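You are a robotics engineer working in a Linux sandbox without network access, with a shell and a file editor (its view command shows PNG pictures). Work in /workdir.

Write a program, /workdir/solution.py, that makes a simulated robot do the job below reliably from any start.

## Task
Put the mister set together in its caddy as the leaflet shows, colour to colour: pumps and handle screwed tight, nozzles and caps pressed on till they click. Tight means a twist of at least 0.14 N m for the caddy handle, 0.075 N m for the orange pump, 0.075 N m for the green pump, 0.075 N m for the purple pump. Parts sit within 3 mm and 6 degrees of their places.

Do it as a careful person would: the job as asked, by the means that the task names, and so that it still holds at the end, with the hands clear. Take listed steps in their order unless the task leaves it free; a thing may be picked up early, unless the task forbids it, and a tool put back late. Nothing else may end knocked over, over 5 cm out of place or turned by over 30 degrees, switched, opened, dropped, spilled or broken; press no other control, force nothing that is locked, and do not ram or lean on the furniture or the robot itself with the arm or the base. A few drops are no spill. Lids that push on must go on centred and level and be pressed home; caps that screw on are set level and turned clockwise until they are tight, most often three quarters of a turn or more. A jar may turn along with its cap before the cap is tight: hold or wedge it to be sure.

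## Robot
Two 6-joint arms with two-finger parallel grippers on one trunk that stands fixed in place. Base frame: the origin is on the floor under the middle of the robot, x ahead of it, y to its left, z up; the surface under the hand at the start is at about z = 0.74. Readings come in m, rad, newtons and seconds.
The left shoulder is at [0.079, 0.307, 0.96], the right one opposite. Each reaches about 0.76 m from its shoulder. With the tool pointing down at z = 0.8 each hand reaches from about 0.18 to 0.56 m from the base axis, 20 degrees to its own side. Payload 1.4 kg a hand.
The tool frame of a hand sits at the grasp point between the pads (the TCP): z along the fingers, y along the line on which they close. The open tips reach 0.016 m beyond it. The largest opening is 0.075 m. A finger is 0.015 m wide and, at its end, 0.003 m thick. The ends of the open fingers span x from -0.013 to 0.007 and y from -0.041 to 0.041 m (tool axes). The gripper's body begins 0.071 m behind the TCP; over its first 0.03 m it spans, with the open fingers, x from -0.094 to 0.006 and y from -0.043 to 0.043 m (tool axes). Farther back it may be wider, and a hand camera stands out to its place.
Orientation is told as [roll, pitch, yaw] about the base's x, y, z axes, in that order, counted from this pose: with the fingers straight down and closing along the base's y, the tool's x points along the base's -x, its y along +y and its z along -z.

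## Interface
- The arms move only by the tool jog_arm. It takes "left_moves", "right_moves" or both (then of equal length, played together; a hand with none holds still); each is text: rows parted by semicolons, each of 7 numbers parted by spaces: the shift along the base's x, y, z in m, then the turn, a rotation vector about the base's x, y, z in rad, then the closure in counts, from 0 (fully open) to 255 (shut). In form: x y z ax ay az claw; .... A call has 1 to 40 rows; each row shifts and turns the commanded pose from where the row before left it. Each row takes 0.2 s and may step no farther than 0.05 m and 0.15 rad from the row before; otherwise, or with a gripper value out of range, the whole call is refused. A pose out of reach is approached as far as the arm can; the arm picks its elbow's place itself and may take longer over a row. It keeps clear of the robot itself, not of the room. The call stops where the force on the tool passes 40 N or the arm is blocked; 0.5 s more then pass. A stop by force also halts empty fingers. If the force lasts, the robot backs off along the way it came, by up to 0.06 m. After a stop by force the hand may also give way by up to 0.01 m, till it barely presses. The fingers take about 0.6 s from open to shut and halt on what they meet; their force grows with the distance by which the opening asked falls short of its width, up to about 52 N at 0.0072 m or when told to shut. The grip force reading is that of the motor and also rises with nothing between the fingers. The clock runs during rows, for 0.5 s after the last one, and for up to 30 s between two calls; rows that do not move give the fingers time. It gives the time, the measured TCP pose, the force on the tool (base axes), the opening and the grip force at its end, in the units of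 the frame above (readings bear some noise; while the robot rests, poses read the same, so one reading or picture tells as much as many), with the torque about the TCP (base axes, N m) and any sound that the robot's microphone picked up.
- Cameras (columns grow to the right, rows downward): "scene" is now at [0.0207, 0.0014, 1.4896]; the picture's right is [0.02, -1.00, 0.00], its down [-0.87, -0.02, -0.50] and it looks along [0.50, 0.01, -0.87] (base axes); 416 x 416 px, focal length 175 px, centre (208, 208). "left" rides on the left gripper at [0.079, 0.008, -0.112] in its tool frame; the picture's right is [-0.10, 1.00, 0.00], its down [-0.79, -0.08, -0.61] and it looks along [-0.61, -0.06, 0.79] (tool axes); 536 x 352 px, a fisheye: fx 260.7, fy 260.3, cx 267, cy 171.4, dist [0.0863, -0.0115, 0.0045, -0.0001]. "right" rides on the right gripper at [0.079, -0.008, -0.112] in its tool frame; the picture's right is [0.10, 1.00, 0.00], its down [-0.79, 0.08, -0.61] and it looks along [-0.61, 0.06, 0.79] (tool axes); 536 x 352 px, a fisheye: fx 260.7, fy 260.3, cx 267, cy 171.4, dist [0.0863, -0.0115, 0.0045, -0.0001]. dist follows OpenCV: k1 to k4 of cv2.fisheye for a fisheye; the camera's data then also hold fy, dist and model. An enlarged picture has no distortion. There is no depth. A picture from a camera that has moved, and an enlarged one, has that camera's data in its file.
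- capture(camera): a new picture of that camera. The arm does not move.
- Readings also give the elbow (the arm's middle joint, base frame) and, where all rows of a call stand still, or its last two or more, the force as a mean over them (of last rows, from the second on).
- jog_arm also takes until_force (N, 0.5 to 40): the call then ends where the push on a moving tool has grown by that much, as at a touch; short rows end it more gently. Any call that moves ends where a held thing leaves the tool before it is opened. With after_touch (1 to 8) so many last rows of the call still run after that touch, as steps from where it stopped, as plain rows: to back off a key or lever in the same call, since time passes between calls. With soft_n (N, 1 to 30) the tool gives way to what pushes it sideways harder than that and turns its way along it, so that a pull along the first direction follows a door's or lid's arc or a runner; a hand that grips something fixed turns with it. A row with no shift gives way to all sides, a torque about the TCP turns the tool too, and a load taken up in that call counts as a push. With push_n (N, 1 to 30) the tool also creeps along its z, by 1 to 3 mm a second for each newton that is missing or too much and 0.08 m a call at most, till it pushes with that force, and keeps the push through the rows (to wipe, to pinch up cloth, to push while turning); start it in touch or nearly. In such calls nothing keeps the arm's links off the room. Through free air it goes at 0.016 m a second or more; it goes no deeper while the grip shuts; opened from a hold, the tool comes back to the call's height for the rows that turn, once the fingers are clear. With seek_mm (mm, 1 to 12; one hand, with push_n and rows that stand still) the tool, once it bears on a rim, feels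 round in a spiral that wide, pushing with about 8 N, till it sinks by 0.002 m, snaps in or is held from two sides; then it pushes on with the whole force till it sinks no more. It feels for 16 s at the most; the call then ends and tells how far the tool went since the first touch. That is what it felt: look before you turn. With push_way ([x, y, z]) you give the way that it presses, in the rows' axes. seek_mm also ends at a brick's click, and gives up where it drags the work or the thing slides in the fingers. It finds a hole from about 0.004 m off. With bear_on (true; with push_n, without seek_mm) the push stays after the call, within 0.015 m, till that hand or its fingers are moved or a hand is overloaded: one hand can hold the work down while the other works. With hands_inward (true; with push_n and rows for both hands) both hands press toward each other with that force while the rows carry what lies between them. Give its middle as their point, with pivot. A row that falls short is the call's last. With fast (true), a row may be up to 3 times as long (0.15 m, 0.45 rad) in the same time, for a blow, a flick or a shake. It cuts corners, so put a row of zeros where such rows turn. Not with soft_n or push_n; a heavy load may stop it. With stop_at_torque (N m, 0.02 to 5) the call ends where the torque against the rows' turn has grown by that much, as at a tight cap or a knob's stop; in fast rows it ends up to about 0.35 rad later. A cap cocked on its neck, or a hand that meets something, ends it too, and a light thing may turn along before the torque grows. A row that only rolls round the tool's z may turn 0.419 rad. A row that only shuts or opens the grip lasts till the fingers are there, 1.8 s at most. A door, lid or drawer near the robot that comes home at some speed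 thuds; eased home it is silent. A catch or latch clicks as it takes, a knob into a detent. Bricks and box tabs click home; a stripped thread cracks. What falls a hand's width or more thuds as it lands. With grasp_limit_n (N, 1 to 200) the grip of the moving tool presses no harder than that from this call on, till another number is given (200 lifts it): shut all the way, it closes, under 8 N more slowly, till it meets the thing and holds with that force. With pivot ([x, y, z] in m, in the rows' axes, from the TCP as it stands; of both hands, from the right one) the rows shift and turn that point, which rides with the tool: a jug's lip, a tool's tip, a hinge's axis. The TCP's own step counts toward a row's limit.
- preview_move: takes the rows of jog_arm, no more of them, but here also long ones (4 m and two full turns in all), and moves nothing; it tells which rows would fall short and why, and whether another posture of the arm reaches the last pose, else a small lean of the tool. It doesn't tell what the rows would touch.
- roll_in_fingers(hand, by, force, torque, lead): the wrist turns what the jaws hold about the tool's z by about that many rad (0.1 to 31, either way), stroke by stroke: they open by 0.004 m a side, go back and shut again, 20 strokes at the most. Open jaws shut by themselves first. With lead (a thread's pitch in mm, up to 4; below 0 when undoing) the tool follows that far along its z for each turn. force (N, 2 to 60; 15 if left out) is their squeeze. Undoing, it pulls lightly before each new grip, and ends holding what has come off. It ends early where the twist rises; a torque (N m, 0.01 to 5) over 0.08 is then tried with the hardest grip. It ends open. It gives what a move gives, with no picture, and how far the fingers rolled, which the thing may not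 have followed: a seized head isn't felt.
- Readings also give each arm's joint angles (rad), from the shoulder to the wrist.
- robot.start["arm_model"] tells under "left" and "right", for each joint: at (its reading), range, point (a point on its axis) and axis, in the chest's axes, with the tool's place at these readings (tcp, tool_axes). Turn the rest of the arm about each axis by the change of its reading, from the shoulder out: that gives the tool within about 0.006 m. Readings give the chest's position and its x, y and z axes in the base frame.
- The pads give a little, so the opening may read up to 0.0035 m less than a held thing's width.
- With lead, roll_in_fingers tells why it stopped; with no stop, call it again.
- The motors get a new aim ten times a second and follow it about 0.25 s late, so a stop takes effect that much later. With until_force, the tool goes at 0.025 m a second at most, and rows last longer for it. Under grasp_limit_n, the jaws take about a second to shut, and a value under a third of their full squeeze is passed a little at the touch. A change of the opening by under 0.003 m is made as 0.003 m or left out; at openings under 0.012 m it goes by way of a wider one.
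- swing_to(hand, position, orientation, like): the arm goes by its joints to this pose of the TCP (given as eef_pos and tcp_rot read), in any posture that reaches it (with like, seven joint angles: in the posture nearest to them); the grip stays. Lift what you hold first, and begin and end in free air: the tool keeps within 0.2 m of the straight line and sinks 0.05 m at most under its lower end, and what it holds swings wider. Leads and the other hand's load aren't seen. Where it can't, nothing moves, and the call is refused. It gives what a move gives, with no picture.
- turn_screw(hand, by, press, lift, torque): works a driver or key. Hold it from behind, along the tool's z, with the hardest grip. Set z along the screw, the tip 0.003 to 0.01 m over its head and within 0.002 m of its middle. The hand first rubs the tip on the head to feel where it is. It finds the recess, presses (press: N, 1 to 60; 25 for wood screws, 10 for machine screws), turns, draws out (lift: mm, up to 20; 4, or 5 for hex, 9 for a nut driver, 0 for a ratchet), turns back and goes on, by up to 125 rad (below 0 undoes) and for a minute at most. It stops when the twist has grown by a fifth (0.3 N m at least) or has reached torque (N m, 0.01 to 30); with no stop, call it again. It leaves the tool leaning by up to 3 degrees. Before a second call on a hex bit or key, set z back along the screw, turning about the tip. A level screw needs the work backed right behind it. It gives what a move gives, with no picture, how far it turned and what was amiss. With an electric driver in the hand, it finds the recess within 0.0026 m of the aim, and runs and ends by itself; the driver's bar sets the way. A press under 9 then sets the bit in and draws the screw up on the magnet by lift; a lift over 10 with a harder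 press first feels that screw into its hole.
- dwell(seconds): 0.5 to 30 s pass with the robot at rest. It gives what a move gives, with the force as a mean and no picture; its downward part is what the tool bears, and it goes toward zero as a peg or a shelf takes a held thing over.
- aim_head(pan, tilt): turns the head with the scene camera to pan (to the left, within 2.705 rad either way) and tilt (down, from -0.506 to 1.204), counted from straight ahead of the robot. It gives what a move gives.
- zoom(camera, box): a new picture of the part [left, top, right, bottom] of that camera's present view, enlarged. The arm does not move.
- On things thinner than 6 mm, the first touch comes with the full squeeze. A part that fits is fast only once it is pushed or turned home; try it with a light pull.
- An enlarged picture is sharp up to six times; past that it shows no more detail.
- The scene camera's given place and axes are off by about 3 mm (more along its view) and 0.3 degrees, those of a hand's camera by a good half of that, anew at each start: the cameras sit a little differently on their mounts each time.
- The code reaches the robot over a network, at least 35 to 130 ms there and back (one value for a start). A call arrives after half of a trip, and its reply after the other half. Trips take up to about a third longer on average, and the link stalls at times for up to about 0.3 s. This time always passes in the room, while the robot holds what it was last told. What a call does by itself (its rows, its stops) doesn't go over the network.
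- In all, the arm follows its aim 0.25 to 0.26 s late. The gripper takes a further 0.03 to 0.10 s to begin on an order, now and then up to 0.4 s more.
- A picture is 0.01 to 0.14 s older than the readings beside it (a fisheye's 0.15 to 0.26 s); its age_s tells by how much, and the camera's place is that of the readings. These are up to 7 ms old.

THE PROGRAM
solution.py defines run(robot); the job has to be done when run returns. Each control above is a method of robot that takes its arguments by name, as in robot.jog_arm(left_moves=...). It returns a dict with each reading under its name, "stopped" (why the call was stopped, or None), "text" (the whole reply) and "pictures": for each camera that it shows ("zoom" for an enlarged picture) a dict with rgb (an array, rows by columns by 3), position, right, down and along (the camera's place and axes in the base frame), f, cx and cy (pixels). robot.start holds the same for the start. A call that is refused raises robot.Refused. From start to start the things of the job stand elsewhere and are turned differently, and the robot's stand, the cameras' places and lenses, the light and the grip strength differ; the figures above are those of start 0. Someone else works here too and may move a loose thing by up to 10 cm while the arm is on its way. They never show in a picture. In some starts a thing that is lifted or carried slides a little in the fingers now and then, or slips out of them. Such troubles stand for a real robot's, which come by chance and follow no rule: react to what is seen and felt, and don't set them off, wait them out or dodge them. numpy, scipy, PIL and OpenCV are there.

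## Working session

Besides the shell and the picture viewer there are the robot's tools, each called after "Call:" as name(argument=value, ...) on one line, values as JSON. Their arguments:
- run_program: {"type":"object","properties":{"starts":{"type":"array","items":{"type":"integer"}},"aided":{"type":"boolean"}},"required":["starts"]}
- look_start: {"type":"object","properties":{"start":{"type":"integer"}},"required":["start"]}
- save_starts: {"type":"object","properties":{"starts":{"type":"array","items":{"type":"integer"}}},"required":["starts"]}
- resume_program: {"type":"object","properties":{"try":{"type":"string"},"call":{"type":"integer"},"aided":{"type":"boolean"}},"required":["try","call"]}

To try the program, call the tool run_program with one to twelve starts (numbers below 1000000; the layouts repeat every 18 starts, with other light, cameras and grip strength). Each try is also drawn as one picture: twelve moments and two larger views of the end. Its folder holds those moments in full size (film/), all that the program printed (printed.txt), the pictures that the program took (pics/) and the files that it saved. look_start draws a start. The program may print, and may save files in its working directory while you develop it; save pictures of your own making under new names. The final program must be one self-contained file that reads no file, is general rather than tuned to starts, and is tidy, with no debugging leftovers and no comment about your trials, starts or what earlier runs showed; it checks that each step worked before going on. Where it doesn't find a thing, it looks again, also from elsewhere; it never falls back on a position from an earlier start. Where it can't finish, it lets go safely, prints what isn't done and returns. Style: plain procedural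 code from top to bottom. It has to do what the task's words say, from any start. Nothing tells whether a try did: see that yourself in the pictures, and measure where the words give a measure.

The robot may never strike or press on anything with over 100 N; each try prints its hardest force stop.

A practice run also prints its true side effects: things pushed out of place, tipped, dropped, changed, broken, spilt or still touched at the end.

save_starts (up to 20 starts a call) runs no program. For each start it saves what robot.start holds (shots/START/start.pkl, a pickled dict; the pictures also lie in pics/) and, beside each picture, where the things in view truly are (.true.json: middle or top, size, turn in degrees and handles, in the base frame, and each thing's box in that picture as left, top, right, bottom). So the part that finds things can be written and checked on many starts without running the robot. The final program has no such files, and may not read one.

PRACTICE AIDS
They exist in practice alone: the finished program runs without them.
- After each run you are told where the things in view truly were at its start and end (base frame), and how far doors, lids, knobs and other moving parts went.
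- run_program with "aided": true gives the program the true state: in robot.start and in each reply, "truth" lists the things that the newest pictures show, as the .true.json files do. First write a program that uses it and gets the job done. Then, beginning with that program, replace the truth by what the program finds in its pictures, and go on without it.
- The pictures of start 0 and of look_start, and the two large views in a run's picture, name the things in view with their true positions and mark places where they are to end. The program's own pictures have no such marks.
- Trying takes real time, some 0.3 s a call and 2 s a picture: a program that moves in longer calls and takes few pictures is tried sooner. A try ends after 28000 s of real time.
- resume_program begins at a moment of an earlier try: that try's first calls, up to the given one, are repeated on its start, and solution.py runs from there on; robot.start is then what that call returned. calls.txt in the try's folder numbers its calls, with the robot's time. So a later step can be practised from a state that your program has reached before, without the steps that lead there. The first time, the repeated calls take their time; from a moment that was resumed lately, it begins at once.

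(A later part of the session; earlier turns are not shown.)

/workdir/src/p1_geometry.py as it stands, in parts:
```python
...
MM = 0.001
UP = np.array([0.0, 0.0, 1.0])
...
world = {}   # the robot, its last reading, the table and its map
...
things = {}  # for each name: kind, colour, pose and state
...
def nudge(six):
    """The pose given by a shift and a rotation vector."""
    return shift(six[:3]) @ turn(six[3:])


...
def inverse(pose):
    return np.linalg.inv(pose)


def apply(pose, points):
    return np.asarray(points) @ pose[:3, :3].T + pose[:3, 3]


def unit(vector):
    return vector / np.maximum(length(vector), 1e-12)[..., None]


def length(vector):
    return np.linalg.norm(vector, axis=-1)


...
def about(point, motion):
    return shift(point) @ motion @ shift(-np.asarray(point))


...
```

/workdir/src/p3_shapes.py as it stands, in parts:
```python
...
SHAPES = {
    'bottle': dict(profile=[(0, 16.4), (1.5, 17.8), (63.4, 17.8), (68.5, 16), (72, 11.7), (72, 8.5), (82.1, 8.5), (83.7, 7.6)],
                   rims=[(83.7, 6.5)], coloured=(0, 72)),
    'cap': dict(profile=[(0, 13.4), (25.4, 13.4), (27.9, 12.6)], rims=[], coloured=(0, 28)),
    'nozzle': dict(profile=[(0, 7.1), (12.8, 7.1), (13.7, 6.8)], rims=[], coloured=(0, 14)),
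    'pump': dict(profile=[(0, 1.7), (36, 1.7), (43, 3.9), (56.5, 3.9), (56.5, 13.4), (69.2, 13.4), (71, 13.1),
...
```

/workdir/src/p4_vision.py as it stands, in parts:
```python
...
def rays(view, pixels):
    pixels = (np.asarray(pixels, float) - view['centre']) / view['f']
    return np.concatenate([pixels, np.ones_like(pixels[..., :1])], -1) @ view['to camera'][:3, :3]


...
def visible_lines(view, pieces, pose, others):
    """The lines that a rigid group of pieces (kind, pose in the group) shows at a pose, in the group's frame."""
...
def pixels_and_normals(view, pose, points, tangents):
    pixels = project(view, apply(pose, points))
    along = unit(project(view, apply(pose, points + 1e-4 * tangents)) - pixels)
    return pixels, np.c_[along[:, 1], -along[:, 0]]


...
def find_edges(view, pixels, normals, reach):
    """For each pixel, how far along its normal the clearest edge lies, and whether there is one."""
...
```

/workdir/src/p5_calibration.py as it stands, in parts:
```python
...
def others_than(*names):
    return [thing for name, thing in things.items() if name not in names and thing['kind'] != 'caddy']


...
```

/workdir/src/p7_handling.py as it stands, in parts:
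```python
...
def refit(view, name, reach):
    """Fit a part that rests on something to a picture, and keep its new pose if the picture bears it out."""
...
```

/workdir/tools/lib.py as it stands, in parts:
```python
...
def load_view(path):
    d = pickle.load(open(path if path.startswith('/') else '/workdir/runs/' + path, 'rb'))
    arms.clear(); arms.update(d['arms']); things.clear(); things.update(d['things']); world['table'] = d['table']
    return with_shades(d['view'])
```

```bash
cd /workdir && cat exp/common.py src/devhook.py tools/build.py tools/lib.py; cat exp/e15.py
```

```text
def aided_start(robot, n=8):
    start_up(robot)
    _DEV['truth'] = {t['name']: t for t in robot.start['truth']}
    for h in HANDS: park(h)
    robot.capture(camera='scene')
    things_from_truth(); say(list(things))
    note_caddy_place(things['caddy']['pose'])
    for h in HANDS[::-1]:
        sight_caddy(h, n, 0.035)
        say(h, (arms[h]['errors'] * 1000).reshape(5, 6), world['table'] * 1000, world['caddy places'][-1] * 1000)
    checkpoint('cal')
def plan(name, target, rise, skip=(), hands=HANDS):
    best = (np.inf,)
    for h in hands:
        for lean in LEANS:
            c, tool, width = best_grasp(h, name, lean)
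            if c < best[0]:
                c2, pose = best_spin(h, name, hold_for(things[name]['kind'], lean), spins_of(target), rise, skip)
                if c + c2 < best[0]: best = (c + c2, h, lean, tool, width)
    say('plan', name, best[:3])
    return best
def state(tag, h):
    r = world['reading']; a = arms[h]
    s = ''
    if a['load']:
        p = inverse(things['caddy']['pose']) @ things[a['load']]['pose']; s = 'foot %s axis %s' % (p[:3, 3] * 1000, p[:2, 2] * 57.3)
    say(tag, s, 'w %.1f' % (a['width'] * 1000), 'F', np.array(r[h + '_ft_force']), 'M', np.array(r[h + '_moment']), 'lag', ((a['aim'] - a['q']) * 1000).round(0))
def tr(name):
    t = _DEV['truth'].get(name); say('   truth', name, t and {k: v for k, v in t.items() if k not in ('name', 'box', 'size')})
def truth_to_arm():
    t = _DEV['truth']['bamboo caddy']
    M = things['caddy']['pose'] @ inverse(caddy_pose([*t['centre'][:2], np.radians(t['yaw'] + 180)], .74))
    M = shift(things['caddy']['pose'][:3, 3] - [*t['centre'][:2], .74])
    for n, th in things.items():
        if n != 'caddy' and th['state'] == 'loose':
            if th['kind'] == 'pump':
                t = _DEV['truth'][n]; th['pose'] = shift(t['centre']) @ turn(UP * np.radians(t['yaw'])) @ turn([0, np.radians(t['tilt']), 0]) @ shift(-UP * .0435)
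            th['pose'] = M @ th['pose']
def view_from(h, point, yaw, tilt, dist, radius):
    for dt in (0, -.1, -.2, .1, .2, -.3, .3):
        q, room = motor_angles(h, viewpoint(h, point, azimuth_from(h, point) + yaw, tilt + dt, dist))
        if room > .05 and clearance(h, q, balls_now(h))[0] > .012:
            travel(h, q); rest(h)
            return look(h, point, radius)
    say('no view', point, yaw, tilt)
def scan_pump(h, n):
    take_turn(h); open_to(h, .075)
    th = things[n]; mid = middle_of(th)
    v = view_from(h, mid, 0, 0.05, .24, .07); best = (0,)
    for y in np.arange(0, 6.28, .2):
        P = about(mid, turn(UP * y)) @ th['pose']
        o = _fit0(v, [('pump', np.eye(4))], P, shift(mid) @ turn(UP * heading(P[:, 2])), [.01, .01, .001, 0, .05, .2], .008)
        if o[1] > best[0]: best = (o[1], o[0])
    th['pose'] = best[1]; refit(v, n, .004)
def fetch(name, target, rise, skip=(), hands=HANDS):
    _, h, lean, tool, width = plan(name, target, rise, skip, hands)
    pick(h, name, tool, width); state('picked', h)
    return h
def hover(h, name, target, rise, seat):
    _, pose = best_spin(h, name, arms[h]['hold'], spins_of(target), rise, [seat])
    travel(h, motor_angles(h, shift(UP * (rise + .02)) @ pose @ inverse(arms[h]['hold']))[0], pace=.7)
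    glide(h, shift(UP * (rise + .006)) @ pose @ inverse(arms[h]['hold']), .3); rest(h)
    v = look(h, middle_of(things[name]) - UP * .02, .05 + extent_of(things[name])); refit_load(h, v)
    before = things[seat]['pose']
    if seat == 'caddy':
        after = fit(v, [('caddy', np.eye(4))], before, before @ shift(UP * CADDY_TOP), [.002, .002, .001, .003, .003, .005], .004, others_than())[0]
    else:
        refit(v, seat, .003); after = things[seat]['pose']
    pose = shift((after @ inverse(before) @ pose)[:3, 3] - pose[:3, 3]) @ pose
    return pose @ inverse(arms[h]['hold'])
def resync():
    for h in HANDS:
        if 'command' not in arms[h]: relax(h)
def foot_z(h):
    return (inverse(things['caddy']['pose']) @ things[arms[h]['load']]['pose'])[2, 3] * 1000
def enter(h, goal, point, mouth, depth, off=np.zeros(3)):
    trim = rehearse(h, goal, point, mouth + .007, np.zeros(3), (1, .5))
    for k in range(6):
        plunge(h, shift(trim + off) @ goal, mouth + .018, mouth - depth); state('plunged', h)
        left = (apply(tool_now(h), point) - apply(goal, point))[2]
        if left < mouth - depth / 2: return left
        trim = rehearse(h, goal, point, mouth + .007, trim, (.4,)); off = off * .5
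    raise Trouble('not in')
def screw_plan(h, name, axis, skip):
    kind = things[name]['kind']; best = (-np.inf,)
    yaws = np.radians(np.arange(-174, 181, 6)) + azimuth_from(h, axis[:3, 3])
    for lean in np.radians(np.arange(0, 51, 10)):
        tools = np.array([shift(axis[:3, 3]) @ turn(UP * y) @ inverse(hold_for(kind, lean)) for y in yaws])
        cost = strain_of(h, tools, GRIPS[kind][1] + .012, [name, *skip], UP * .012)
        q = motor_angles(h, tools)[0]
        for n in range(4, 22):
            for i in range(len(yaws) - n):
                c = cost[i:i + n + 1]
                if np.isfinite(c).all() and np.abs(np.diff(q[i:i + n + 1], axis=0)).max() < .5:
                    score = 3 * np.log(n) - c.max() * .5 - c.mean() * .5
                    if score > best[0]: best = (score, lean, yaws[i + n], yaws[i], tools[i:i + n + 1][::-1])
    say('screw plan', h, best[0], np.degrees(best[1:4]) if len(best) > 1 else None)
    return best
def twist_now(h, axis):
    r = world['reading']; F = np.array(r[h + '_ft_force']); M = np.array(r[h + '_moment'])
    a = arms[h]; J = jacobian(a, a['q'], axis)
    W = np.linalg.solve(J.T, -STIFFNESS * (a['aim'] - a['q']))
    return (M + np.cross(tool_now(h)[:3, 3] - axis, F))[2], W[5], F[2]

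# ================= dev hooks (never in the final file)
import pickle as _pickle, time as _time, os as _os, traceback as _tb
np.set_printoptions(linewidth=200, suppress=True, precision=2)
_DEV = dict(calls=0, views=0, fits=0, log=open('dev.txt', 'w', buffering=1), reuse=None)
def say(*a):
    print('[%d %.0fs]' % (_DEV['calls'], world.get('reading', {}).get('t', 0)), *a, file=_DEV['log'])
class _Counting:
    def __init__(s, robot): s.r = robot; s.start = robot.start; s.Refused = robot.Refused
    def __getattr__(s, name):
        def call(**k):
            _DEV['calls'] += 1
            r = getattr(s.r, name)(**k)
            extra = [l for l in r.get('text', '').split('\n') if l and not l.startswith(('left_', 'right_', 'chest', 'head', 't:', 'taken')) and 'joints allow' not in l and 'times; it has' not in l]
            if extra: say('  ROBOT', name, extra)
            if 'truth' in r: _DEV.setdefault('truth', {}).update({t['name']: t for t in r['truth']})
            return r
        return call
_look0, _fit0 = look, fit
def look(camera, point, radius):
    view = _look0(camera, point, radius); _DEV['views'] += 1; view['n'] = _DEV['views']
    _os.makedirs('v', exist_ok=True)
    _pickle.dump(dict(view={k: v for k, v in view.items() if k not in ('shades', 'smooth')}, arms=arms, things=things, table=world['table']), open('v/%03d.pkl' % view['n'], 'wb'))
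    return view
def fit(view, pieces, pose, frame, spread, reach, others=()):
    out = _fit0(view, pieces, pose, frame, spread, reach, others)
    im = view.setdefault('draw', np.clip(view['rgb'][..., ::-1] * 1.15, 0, 255).astype(np.uint8))
    P, T = visible_lines(view, pieces, out[0], others)
    if len(P):
        for u in project(view, apply(out[0], P)): cv2.circle(im, (int(round(u[0])), int(round(u[1]))), 1, (0, 255, 255) if out[1] > .6 else (0, 0, 255), -1)
    cv2.imwrite('v/%03d.jpg' % view['n'], im)
    d = six_of(inverse(frame) @ out[0] @ inverse(pose) @ frame)
    say('  fit v%d' % view['n'], view['camera'], [p[0] for p in pieces], 'share %.2f n %d' % (out[1], len(P)), 'd', d[:3] * 1000, np.degrees(d[3:]), 'sd', np.sqrt(np.diag(out[2]))[:3] * 1000)
    return out
def checkpoint(name):
    _pickle.dump(dict(world={k: v for k, v in world.items() if k != 'robot'}, arms=arms, things=things, calls=_DEV['calls'], views=_DEV['views'], truth=_DEV.get('truth', {})), open('cp_%s.pkl' % name, 'wb'))
    say('CHECKPOINT', name, 'call', _DEV['calls'])
def restore(robot, path):
    d = _pickle.load(open('/workdir/runs/' + path, 'rb'))
    for store, key in ((world, 'world'), (arms, 'arms'), (things, 'things')): store.clear(); store.update(d[key])
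    world['robot'] = robot; _DEV['calls'] = d['calls']; _DEV['views'] = d['views']; _DEV['truth'] = d['truth']
def things_from_truth():
    for n, t in _DEV['truth'].items():
        if 'size' not in t: continue
        c = np.array(t['centre']); w = n.split()
        if n == 'bamboo caddy': things['caddy'] = dict(kind='caddy', colour=None, state='loose', pose=caddy_pose([c[0], c[1], np.radians(t['yaw'] + 180)], .74))
        elif n == 'pump holder': things['rack'] = dict(kind='rack', colour=None, state='loose', pose=caddy_pose([c[0], c[1], np.radians(t['yaw'])], .74))
        elif w[-1] in SHAPES:
            k = w[-1]; name = n if w[0] in COLOURS else k
            things[name] = dict(kind=k, colour=w[0] if w[0] in COLOURS else None, state='loose', pose=shift(c - UP * SHAPES[k]['height'] / 2))
def run(robot):
    t0 = _time.process_time()
    try:
        experiment(_Counting(robot))
    except Exception:
        say(_tb.format_exc()); print(_tb.format_exc()[-600:])
    say('END cpu %.0f' % (_time.process_time() - t0))
    checkpoint('end')
import sys, glob
src = ''.join(open(f).read() for f in sorted(glob.glob('/workdir/src/p[0-9]*.py')))
if len(sys.argv) > 1:
    src += ('_final_run = run\n' if '\ndef run(' in src else '') + open('/workdir/src/devhook.py').read() + '\n' + ''.join(open(f).read() for f in sys.argv[1:])
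src = src.rstrip() + '\n'
compile(src, 'solution.py', 'exec')
open('/workdir/solution.py', 'w').write(src)
"""offline access to the program's functions:  from lib import *"""
import glob, pickle, sys, json
exec(compile(''.join(open(f).read() for f in sorted(glob.glob('/workdir/src/p[0-9]*.py'))), 'prog', 'exec'))
np.set_printoptions(linewidth=200, suppress=True, precision=2)
def load_view(path):
    d = pickle.load(open(path if path.startswith('/') else '/workdir/runs/' + path, 'rb'))
    arms.clear(); arms.update(d['arms']); things.clear(); things.update(d['things']); world['table'] = d['table']
    return with_shades(d['view'])
def experiment(robot):
    restore(robot, '011_start0/cp_cal.pkl'); truth_to_arm(); resync()
    h = 'left'; take_turn(h); open_to(h, .075); L = {}
    for name in ('green nozzle', 'orange cap', 'green bottle', 'handle', 'funnel', 'green pump'):
        if name == 'funnel': h = 'right'; take_turn(h); open_to(h, .075)
        if name == 'green pump': scan_pump(h, name)
        mid = middle_of(things[name]); ext = extent_of(things[name])
        for k, (yaw, tilt, dist) in enumerate(((0, .2, .2), (1.5, .3, .19), (1.4, -.25, .18), (.7, .5, .19), (-.7, -.2, .19), (-1.5, .3, .19), (-1.4, -.3, .25), (0, .6, .26))):
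            v = view_from(h, mid, yaw, tilt, dist + ext, ext + (.012 if k == 0 else .006))
            if v is not None:
                refit(v, name, .008 if k == 0 else .003); L.setdefault(name, []).append(v['n'])
    _pickle.dump(L, open('L.pkl', 'wb'))
    park(h); robot.aim_head(pan=2.6, tilt=-.4)
```

View /workdir/start0/pics/000_scene.png

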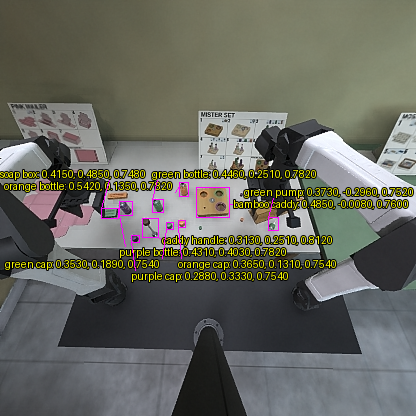

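```bash
cd /workdir && cat runs/027_start0/dev.txt | cut -c1-170 | head -70; ls runs/027_start0/v | head -5; cat tools/mont.py; python3 -c "
import pickle;print(pickle.load(open('runs/027_start0/L.pkl','rb')))"
```

```text
[60 123s]   fit v17 left ['nozzle'] share 0.88 n 106 d [-1.18  2.08  1.18] [ 0.08 -0.02  0.  ] sd [0.14 0.14 0.31]
[63 128s]   fit v18 left ['nozzle'] share 0.95 n 111 d [ 1.59 -0.33 -0.42] [ 0.06 -0.05 -0.  ] sd [0.16 0.11 0.25]
[66 131s]   fit v19 left ['nozzle'] share 0.97 n 117 d [-0.27 -1.09 -0.26] [ 0.02 -0.18 -0.  ] sd [0.04 0.02 0.34]
[69 135s]   fit v20 left ['nozzle'] share 0.84 n 110 d [ 1.31 -1.12 -1.26] [ 0.04 -0.02 -0.  ] sd [0.23 0.11 0.22]
[72 140s]   fit v21 left ['nozzle'] share 0.96 n 111 d [-1.39  1.56  1.64] [0.07 0.02 0.  ] sd [0.02 0.05 0.37]
[75 143s]   fit v22 left ['nozzle'] share 0.88 n 113 d [2.07 0.52 0.22] [-0.01 -0.16  0.  ] sd [0.05 0.19 0.25]
[78 147s]   fit v23 left ['nozzle'] share 0.91 n 85 d [ 0.96  1.18 -0.35] [ 0.13 -0.06  0.  ] sd [0.02 0.04 0.54]
[81 152s]   fit v24 left ['nozzle'] share 0.88 n 83 d [-0.09 -0.53 -0.61] [0.02 0.01 0.  ] sd [0.26 0.36 0.32]
[84 154s]   fit v25 left ['cap'] share 0.94 n 169 d [ 0.17  1.47 -0.5 ] [-0.1  -0.13  0.  ] sd [0.13 0.09 0.25]
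[87 159s]   fit v26 left ['cap'] share 0.97 n 206 d [0.48 0.25 0.34] [-0.11 -0.11 -0.  ] sd [0.02 0.13 0.16]
[90 162s]   fit v27 left ['cap'] share 0.62 n 202 d [ 0.82 -0.75 -1.23] [-0.05  0.29 -0.  ] sd [0.03 0.03 0.26]
[93 166s]   fit v28 left ['cap'] share 0.96 n 206 d [-0.96  1.07  1.63] [ 0.15 -0.04 -0.  ] sd [0.12 0.06 0.12]
[96 171s]   fit v29 left ['cap'] share 0.75 n 199 d [ 0.82 -1.93 -0.52] [-0.02 -0.25  0.  ] sd [0.02 0.04 0.28]
[99 175s]   fit v30 left ['cap'] share 0.94 n 208 d [-0.58  2.14  0.28] [ 0.16 -0.06 -0.  ] sd [0.1  0.09 0.17]
[102 178s]   fit v31 left ['cap'] share 1.00 n 159 d [ 1.75 -0.48  1.54] [-0.01  0.   -0.  ] sd [0.04 0.03 0.33]
[105 183s]   fit v32 left ['cap'] share 0.96 n 158 d [-1.28  0.63 -1.1 ] [0.04 0.02 0.  ] sd [0.24 0.02 0.18]
[108 188s]   fit v33 left ['bottle'] share 0.96 n 195 d [-0.76  0.64  0.65] [-0.04  0.04  0.  ] sd [0.25 0.06 0.38]
[111 193s]   fit v34 left ['bottle'] share 0.94 n 209 d [ 0.34 -0.81 -0.46] [ 0.05 -0.12 -0.  ] sd [0.2  0.12 0.3 ]
[114 197s]   fit v35 left ['bottle'] share 0.91 n 220 d [-0.09 -1.15  0.18] [0.01 0.11 0.  ] sd [0.05 0.05 0.43]
[117 200s]   fit v36 left ['bottle'] share 0.94 n 217 d [-0.3   1.03 -0.26] [ 0.16 -0.04 -0.  ] sd [0.16 0.2  0.22]
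[120 205s]   fit v37 left ['bottle'] share 0.96 n 218 d [ 0.58 -1.98  1.07] [-0.11 -0.28  0.  ] sd [0.04 0.11 0.42]
[123 209s]   fit v38 left ['bottle'] share 0.96 n 210 d [ 2.02  0.54 -0.91] [-0.12 -0.17 -0.  ] sd [0.08 0.21 0.29]
[126 212s]   fit v39 left ['bottle'] share 0.86 n 229 d [0.31 1.32 0.3 ] [ 0.11 -0.19 -0.  ] sd [0.08 0.04 0.53]
[129 217s]   fit v40 left ['bottle'] share 0.89 n 193 d [-1.4  -1.61  0.79] [-0.2  -0.01 -0.  ] sd [0.34 0.15 0.25]
[132 220s]   fit v41 left ['handle'] share 0.90 n 155 d [ 2.06  1.6  -0.33] [ 0.07 -0.1   0.  ] sd [0.36 0.11 0.54]
[135 225s]   fit v42 left ['handle'] share 1.00 n 172 d [ 0.29 -2.   -0.07] [-0.16 -0.06 -0.  ] sd [0.31 0.23 0.45]
[138 228s]   fit v43 left ['handle'] share 0.92 n 62 d [ 1.15 -2.09 -0.46] [-0.34 -0.29  0.  ] sd [0.08 0.09 0.44]
[141 232s]   fit v44 left ['handle'] share 0.96 n 175 d [ 4.51 -1.13  0.12] [ 0.09 -0.07  0.  ] sd [0.44 0.07 0.34]
[144 237s]   fit v45 left ['handle'] share 1.00 n 72 d [-4.5   0.63  0.01] [ 0.27 -0.04  0.  ] sd [0.06 0.09 0.47]
[147 240s]   fit v46 left ['handle'] share 0.98 n 173 d [ 2.55 -2.1  -0.16] [-0.17 -0.3  -0.  ] sd [0.13 0.36 0.46]
[150 243s]   fit v47 left ['handle'] share 1.00 n 78 d [ 1.16  2.85 -0.27] [ 0.28 -0.17 -0.  ] sd [0.09 0.08 0.59]
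[153 248s]   fit v48 left ['handle'] share 0.96 n 180 d [ 3.57  2.22 -0.  ] [-0.08 -0.19 -0.  ] sd [0.4  0.31 0.5 ]
[158 258s]   fit v49 right ['funnel'] share 0.91 n 231 d [-1.64  0.41 -0.06] [-0.04  0.01  0.  ] sd [0.17 0.06 0.22]
[161 263s]   fit v50 right ['funnel'] share 0.98 n 302 d [ 0.42  0.25 -0.14] [0.02 0.07 0.  ] sd [0.15 0.05 0.17]
[164 266s]   fit v51 right ['funnel'] share 0.97 n 269 d [-1.17  0.81  0.46] [ 0.02 -0.02  0.  ] sd [0.06 0.06 0.18]
[167 270s]   fit v52 right ['funnel'] share 0.97 n 278 d [ 1.13 -0.85 -0.16] [-0.03 -0.02 -0.  ] sd [0.19 0.08 0.15]
[170 275s]   fit v53 right ['funnel'] share 0.99 n 269 d [ 0.15  1.42 -0.25] [ 0.09 -0.04  0.  ] sd [0.06 0.07 0.18]
[173 278s]   fit v54 right ['funnel'] share 0.99 n 306 d [ 0.94 -0.7   0.1 ] [-0.01  0.01 -0.  ] sd [0.06 0.15 0.17]
[176 281s]   fit v55 right ['funnel'] share 0.98 n 267 d [-0.35  0.8  -0.21] [ 0.06  0.   -0.  ] sd [0.06 0.08 0.24]
[179 286s]   fit v56 right ['funnel'] share 0.98 n 258 d [ 0.92 -0.52  0.28] [-0.08 -0.05 -0.  ] sd [0.31 0.05 0.2 ]
[183 290s]   fit v57 right ['pump'] share 0.87 n 149 d [0.12 0.12 0.45] [-0.   -0.07 -0.01] sd [0.15 0.15 0.52]
[186 295s]   fit v58 right ['pump'] share 0.87 n 176 d [-0.07  0.68  0.46] [-0.    0.63  0.12] sd [0.2  0.19 0.46]
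[189 300s]   fit v59 right ['pump'] share 0.82 n 233 d [-2.5   0.52  1.04] [ 0.    4.59 -2.34] sd [0.25 0.27 0.43]
[192 303s]   fit v60 right ['pump'] share 0.65 n 224 d [ 1.42 -1.11  0.02] [-0.    0.33  1.27] sd [0.14 0.06 0.64]
[195 307s]   fit v61 right ['pump'] share 0.83 n 212 d [ 0.6   2.85 -0.36] [ 0.   -3.7   1.99] sd [0.06 0.55 0.49]
[198 312s]   fit v62 right ['pump'] share 0.64 n 206 d [ 1.19 -2.62 -0.03] [-0.   -0.49 -1.9 ] sd [0.08 0.05 0.75]
[201 316s]   fit v63 right ['pump'] share 0.86 n 190 d [-0.18 -2.38 -0.17] [-0.   -0.5  -1.44] sd [0.19 0.21 0.4 ]
[204 319s]   fit v64 right ['pump'] share 0.59 n 210 d [-0.05  1.77 -0.17] [0.   0.   1.01] sd [0.08 0.05 0.86]
[207 324s]   fit v65 right ['pump'] share 0.79 n 188 d [0.56 1.53 0.53] [0.   0.37 1.74] sd [0.33 0.29 0.47]
[209 328s] END cpu 11
[209 328s] CHECKPOINT end call 209
017.jpg
017.pkl
018.jpg
018.pkl
019.jpg
import sys, cv2, numpy as np
def mont(files, out, cols=3, size=None, labels=True):
    ims=[cv2.imread(f) if isinstance(f,str) else f for f in files]
    if size:
        ims=[cv2.resize(i,(size,int(i.shape[0]*size/i.shape[1])),interpolation=cv2.INTER_CUBIC if size>i.shape[1] else cv2.INTER_AREA) for i in ims]
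    h=max(i.shape[0] for i in ims); w=max(i.shape[1] for i in ims)
    rows=(len(ims)+cols-1)//cols
    M=np.zeros((rows*h,cols*w,3),np.uint8)
    for k,i in enumerate(ims):
        M[k//cols*h:k//cols*h+i.shape[0],k%cols*w:k%cols*w+i.shape[1]]=i
        if labels and isinstance(files[k],str):
            cv2.putText(M,files[k].split('/')[-1][:-4],(k%cols*w+2,k//cols*h+12),0,0.4,(0,255,255),1)
    cv2.imwrite(out,M)
if __name__=='__main__':
    mont(sys.argv[4:],sys.argv[1],int(sys.argv[2]),int(sys.argv[3]) or None)
{'green nozzle': [17, 18, 19, 20, 21, 22, 23, 24], 'orange cap': [25, 26, 27, 28, 29, 30, 31, 32], 'green bottle': [33, 34, 35, 36, 37, 38, 39, 40], 'handle': [41, 42, 43, 44, 45, 46, 47, 48], 'funnel': [49, 50, 51, 52, 53, 54, 55, 56], 'green pump': [58, 59, 60, 61, 62, 63, 64, 65]}
```

```bash
cd /workdir && python3 tools/mont.py tmp/m.png 4 400 runs/027_start0/v/0{17,19,20,24,25,27,28,32,41,44,46,48}.jpg && python3 tools/mont.py tmp/m2.png 4 400 runs/027_start0/v/0{33,35,36,40,49,51,52,56,58,59,60,64}.jpg
```

```text
(no output)
```

View /workdir/tmp/m.png

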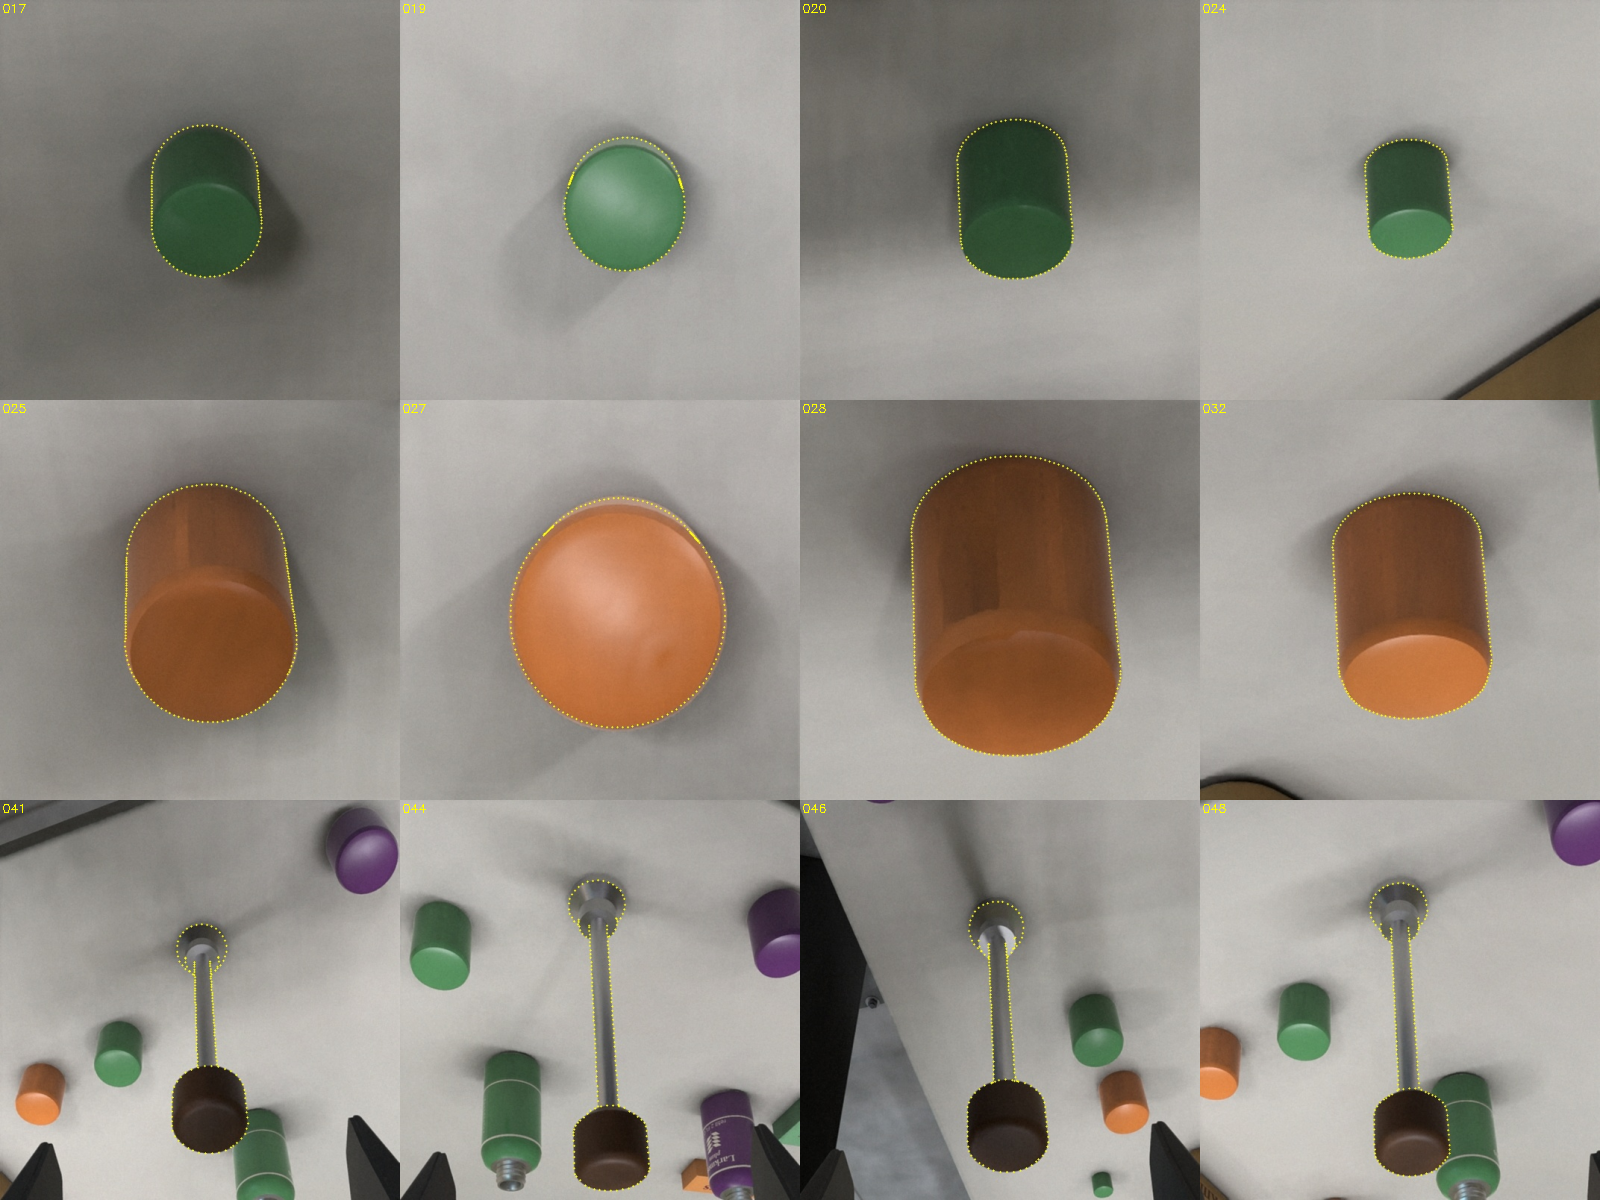

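View /workdir/tmp/m2.png

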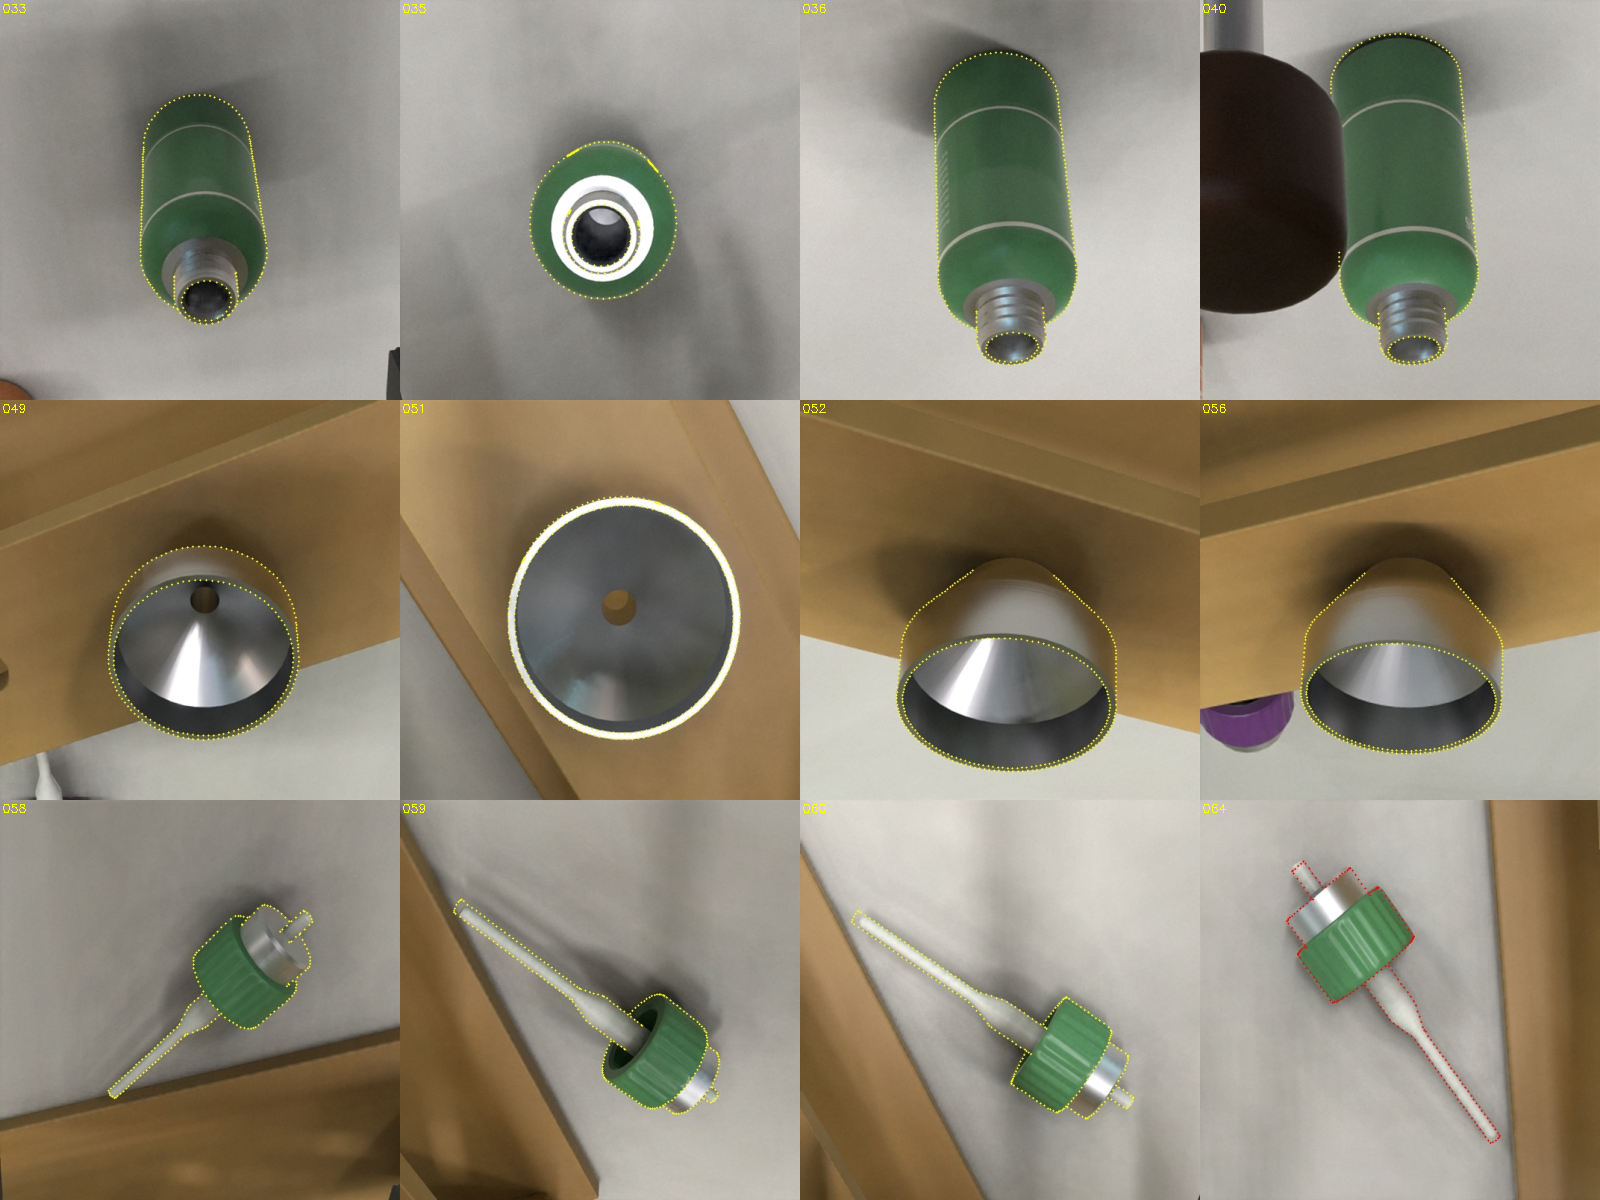

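```bash
cd /workdir && cat > tmp/prof.py <<'EOF'
import sys; sys.path.insert(0,'/workdir/tools')
from lib import *
L=pickle.load(open('/workdir/runs/027_start0/L.pkl','rb'))
def sdf(poly, r, z):
    P=np.vstack([[poly[0,0],-1],poly,[poly[-1,0],-1]])  # (z,r)
    p=np.stack([z,r],-1)[...,None,:]; a=P[:-1]; d=P[1:]-P[:-1]
    t=np.clip(((p-a)*d).sum(-1)/np.maximum((d*d).sum(-1),1e-18),0,1)
    dist=np.linalg.norm(p-a-t[...,None]*d,axis=-1).min(-1)
    rr=np.interp(z,poly[:,0]+np.arange(len(poly))*1e-9,poly[:,1],left=-1,right=-1)
    return np.where(r<rr,-dist,dist)
M={'green nozzle':([7.1,12.8,13.7,6.8],lambda p:[(0,p[0]),(p[1],p[0]),(p[2],p[3])]),
 'orange cap':([13.4,25.4,27.9,12.6],lambda p:[(0,p[0]),(p[1],p[0]),(p[2],p[3])]),
 'green bottle':([16.4,1.5,17.8,63.4,68.5,16,72,11.7,8.5,82.1,83.7,7.6],lambda p:[(0,p[0]),(p[1],p[2]),(p[3],p[2]),(p[4],p[5]),(p[6],p[7]),(p[6],p[8]),(p[9],p[8]),(p[10],p[11])]),
 'handle':([13,1,7.9,8.6,12.3,4,116.5,9,122.5,14,139.3,142,12],lambda p:[(0,p[0]),(p[1],p[0]),(p[2],p[3]),(p[4],p[3]),(p[4],p[5]),(p[6],p[5]),(p[6],p[7]),(p[8],p[9]),(p[10],p[9]),(p[11],p[12])]),
 'green pump':([0,1.7,36,43,3.9,56.5,13.4,69.2,13.1,10.25,78.8,1.9,87],lambda p:[(p[0],p[1]),(p[2],p[1]),(p[3],p[4]),(p[5],p[4]),(p[5],p[6]),(p[7],p[6]),(71,p[8]),(71,p[9]),(p[10],p[9]),(p[10],p[11]),(p[12],p[11])])}
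for name,(p0,make) in M.items():
    p=np.array(p0,float); kind=name.split()[-1]
    views=[];poses=[];oth=[]
    for n in L[name]:
        v=load_view('027_start0/v/%03d.pkl'%n); refit(v,name,.004); views.append(v); poses.append(things[name]['pose']); oth.append(others_than(name))
    base=list(poses); dx=np.zeros((len(views),6))
    ax=unit(np.mean([P[:3,2] for P in poses],0)) if kind=='pump' else UP
    c=UP*SHAPES[kind]['height']/2
    for it in range(4):
        SHAPES[kind]['profile']=np.array(make(p))*MM
        data=[]
        for n,v,B,d,o in zip(L[name],views,base,dx,oth):
            load_view('027_start0/v/%03d.pkl'%n)
            P=B@about(c,nudge(d)); pts,tan=visible_lines(v,[(kind,np.eye(4))],P,o)
            px,nn=pixels_and_normals(v,P,pts,tan); f,g=find_edges(v,px,nn,5)
            ray=unit(rays(v,px+f[:,None]*nn))[g]; dist=length(apply(P,pts)-v['eye'])[g]
            far=v['eye']+ray[:,None]*(dist[:,None]+np.arange(-.08,.08,.001))[...,None]
            loc=apply(inverse(P),far); keep=sdf(SHAPES[kind]['profile'],length(loc[...,:2]),loc[...,2]).min(1)>-.0009
            data.append((v['eye']+ray[:,None]*(dist[:,None]+np.arange(-.003,.003,.0002))[...,None])[keep])
        def res(x):
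            poly=np.array(make(x[:len(p)]))*MM; out=[(x[:len(p)]-p0)/2]; D=x[len(p):].reshape(-1,6)*.001
            mids=[]
            for S,B,d in zip(data,base,D):
                P=B@about(c,nudge(d)); loc=apply(inverse(P),S)
                e=sdf(poly,length(loc[...,:2]),loc[...,2]).min(1)/.00012
                out.append(e/(1+e*e/4)**.25*.6); out.append((P[:3,2]-ax)/(.01 if kind=='pump' else .004)); out.append(d[5:]*1000); mids.append(P[:3,3])
            mids=np.array(mids); out.append(((mids-mids.mean(0))/[.0012,.0012,.0006]).ravel())
            return np.concatenate(out)
        s=least_squares(res,np.r_[p,dx.ravel()*1000],max_nfev=8,diff_step=None,x_scale=1.0)
        p=s.x[:len(p)]; dx=s.x[len(p):].reshape(-1,6)*.001
    sd=np.sqrt(np.diag(np.linalg.inv(s.jac.T@s.jac)))[:len(p)]
    print(name,'\n p0',np.array(p0,float),'\n p ',p,'\n sd',sd,'\n foot z',np.array([(B@about(c,nudge(d)))[2,3]-world['table'] for B,d in zip(base,dx)])*1000, 'axis',ax)
EOF
time python3 tmp/prof.py
```

```text
green nozzle 
 p0 [ 7.1 12.8 13.7  6.8] 
 p  [ 7.07 13.08 13.68  6.92] 
 sd [0.01 0.33 0.04 0.06] 
 foot z [ 1.19  0.77  0.59 -0.73  0.81  1.12  0.55  0.01] axis [0. 0. 1.]
orange cap 
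 p0 [13.4 25.4 27.9 12.6] 
 p  [13.45 25.34 27.84 12.57] 
 sd [0.01 0.13 0.04 0.04] 
 foot z [-1.01 -0.65 -2.43 -0.27 -0.99 -0.55  0.24 -0.05] axis [0. 0. 1.]
green bottle 
 p0 [16.4  1.5 17.8 63.4 68.5 16.  72.  11.7  8.5 82.1 83.7  7.6] 
 p  [16.23  1.99 17.76 63.76 68.62 16.24 72.33 11.99  8.61 81.02 83.96  7.63] 
 sd [0.63 0.81 0.01 0.81 0.81 0.05 1.39 1.56 0.05 0.84 0.81 0.08] 
 foot z [-0.07  0.15  0.28 -0.13  0.95 -0.54 -0.12  1.27] axis [0. 0. 1.]
handle 
 p0 [ 13.    1.    7.9   8.6  12.3   4.  116.5   9.  122.5  14.  139.3 142.   12. ] 
 p  [ 16.56  -0.39   0.18   8.54  13.01   3.95 116.87   8.61 122.56  14.   139.25 141.5   12.81] 
 sd [0.16 0.05 0.11 0.03 0.12 0.01 0.3  0.34 0.08 0.02 0.11 0.06 0.08] 
 foot z [-0.22 -0.41 -0.85 -0.34 -0.99 -0.77 -1.17 -0.86] axis [0. 0. 1.]
green pump 
 p0 [ 0.    1.7  36.   43.    3.9  56.5  13.4  69.2  13.1  10.25 78.8   1.9  87.  ] 
 p  [ 1.    1.5  35.65 42.8   3.89 55.95 13.46 69.43 12.96 10.22 78.41  1.75 86.87] 
 sd [0.07 0.01 0.16 0.17 0.02 0.04 0.02 0.23 0.04 0.03 0.04 0.03 0.07] 
 foot z [11.57 12.12 11.3  11.4  10.8  11.78 11.03 12.25] axis [-0.79  0.61  0.07]
real	6m13.497s
user	4m53.861s
sys	0m1.865s
```

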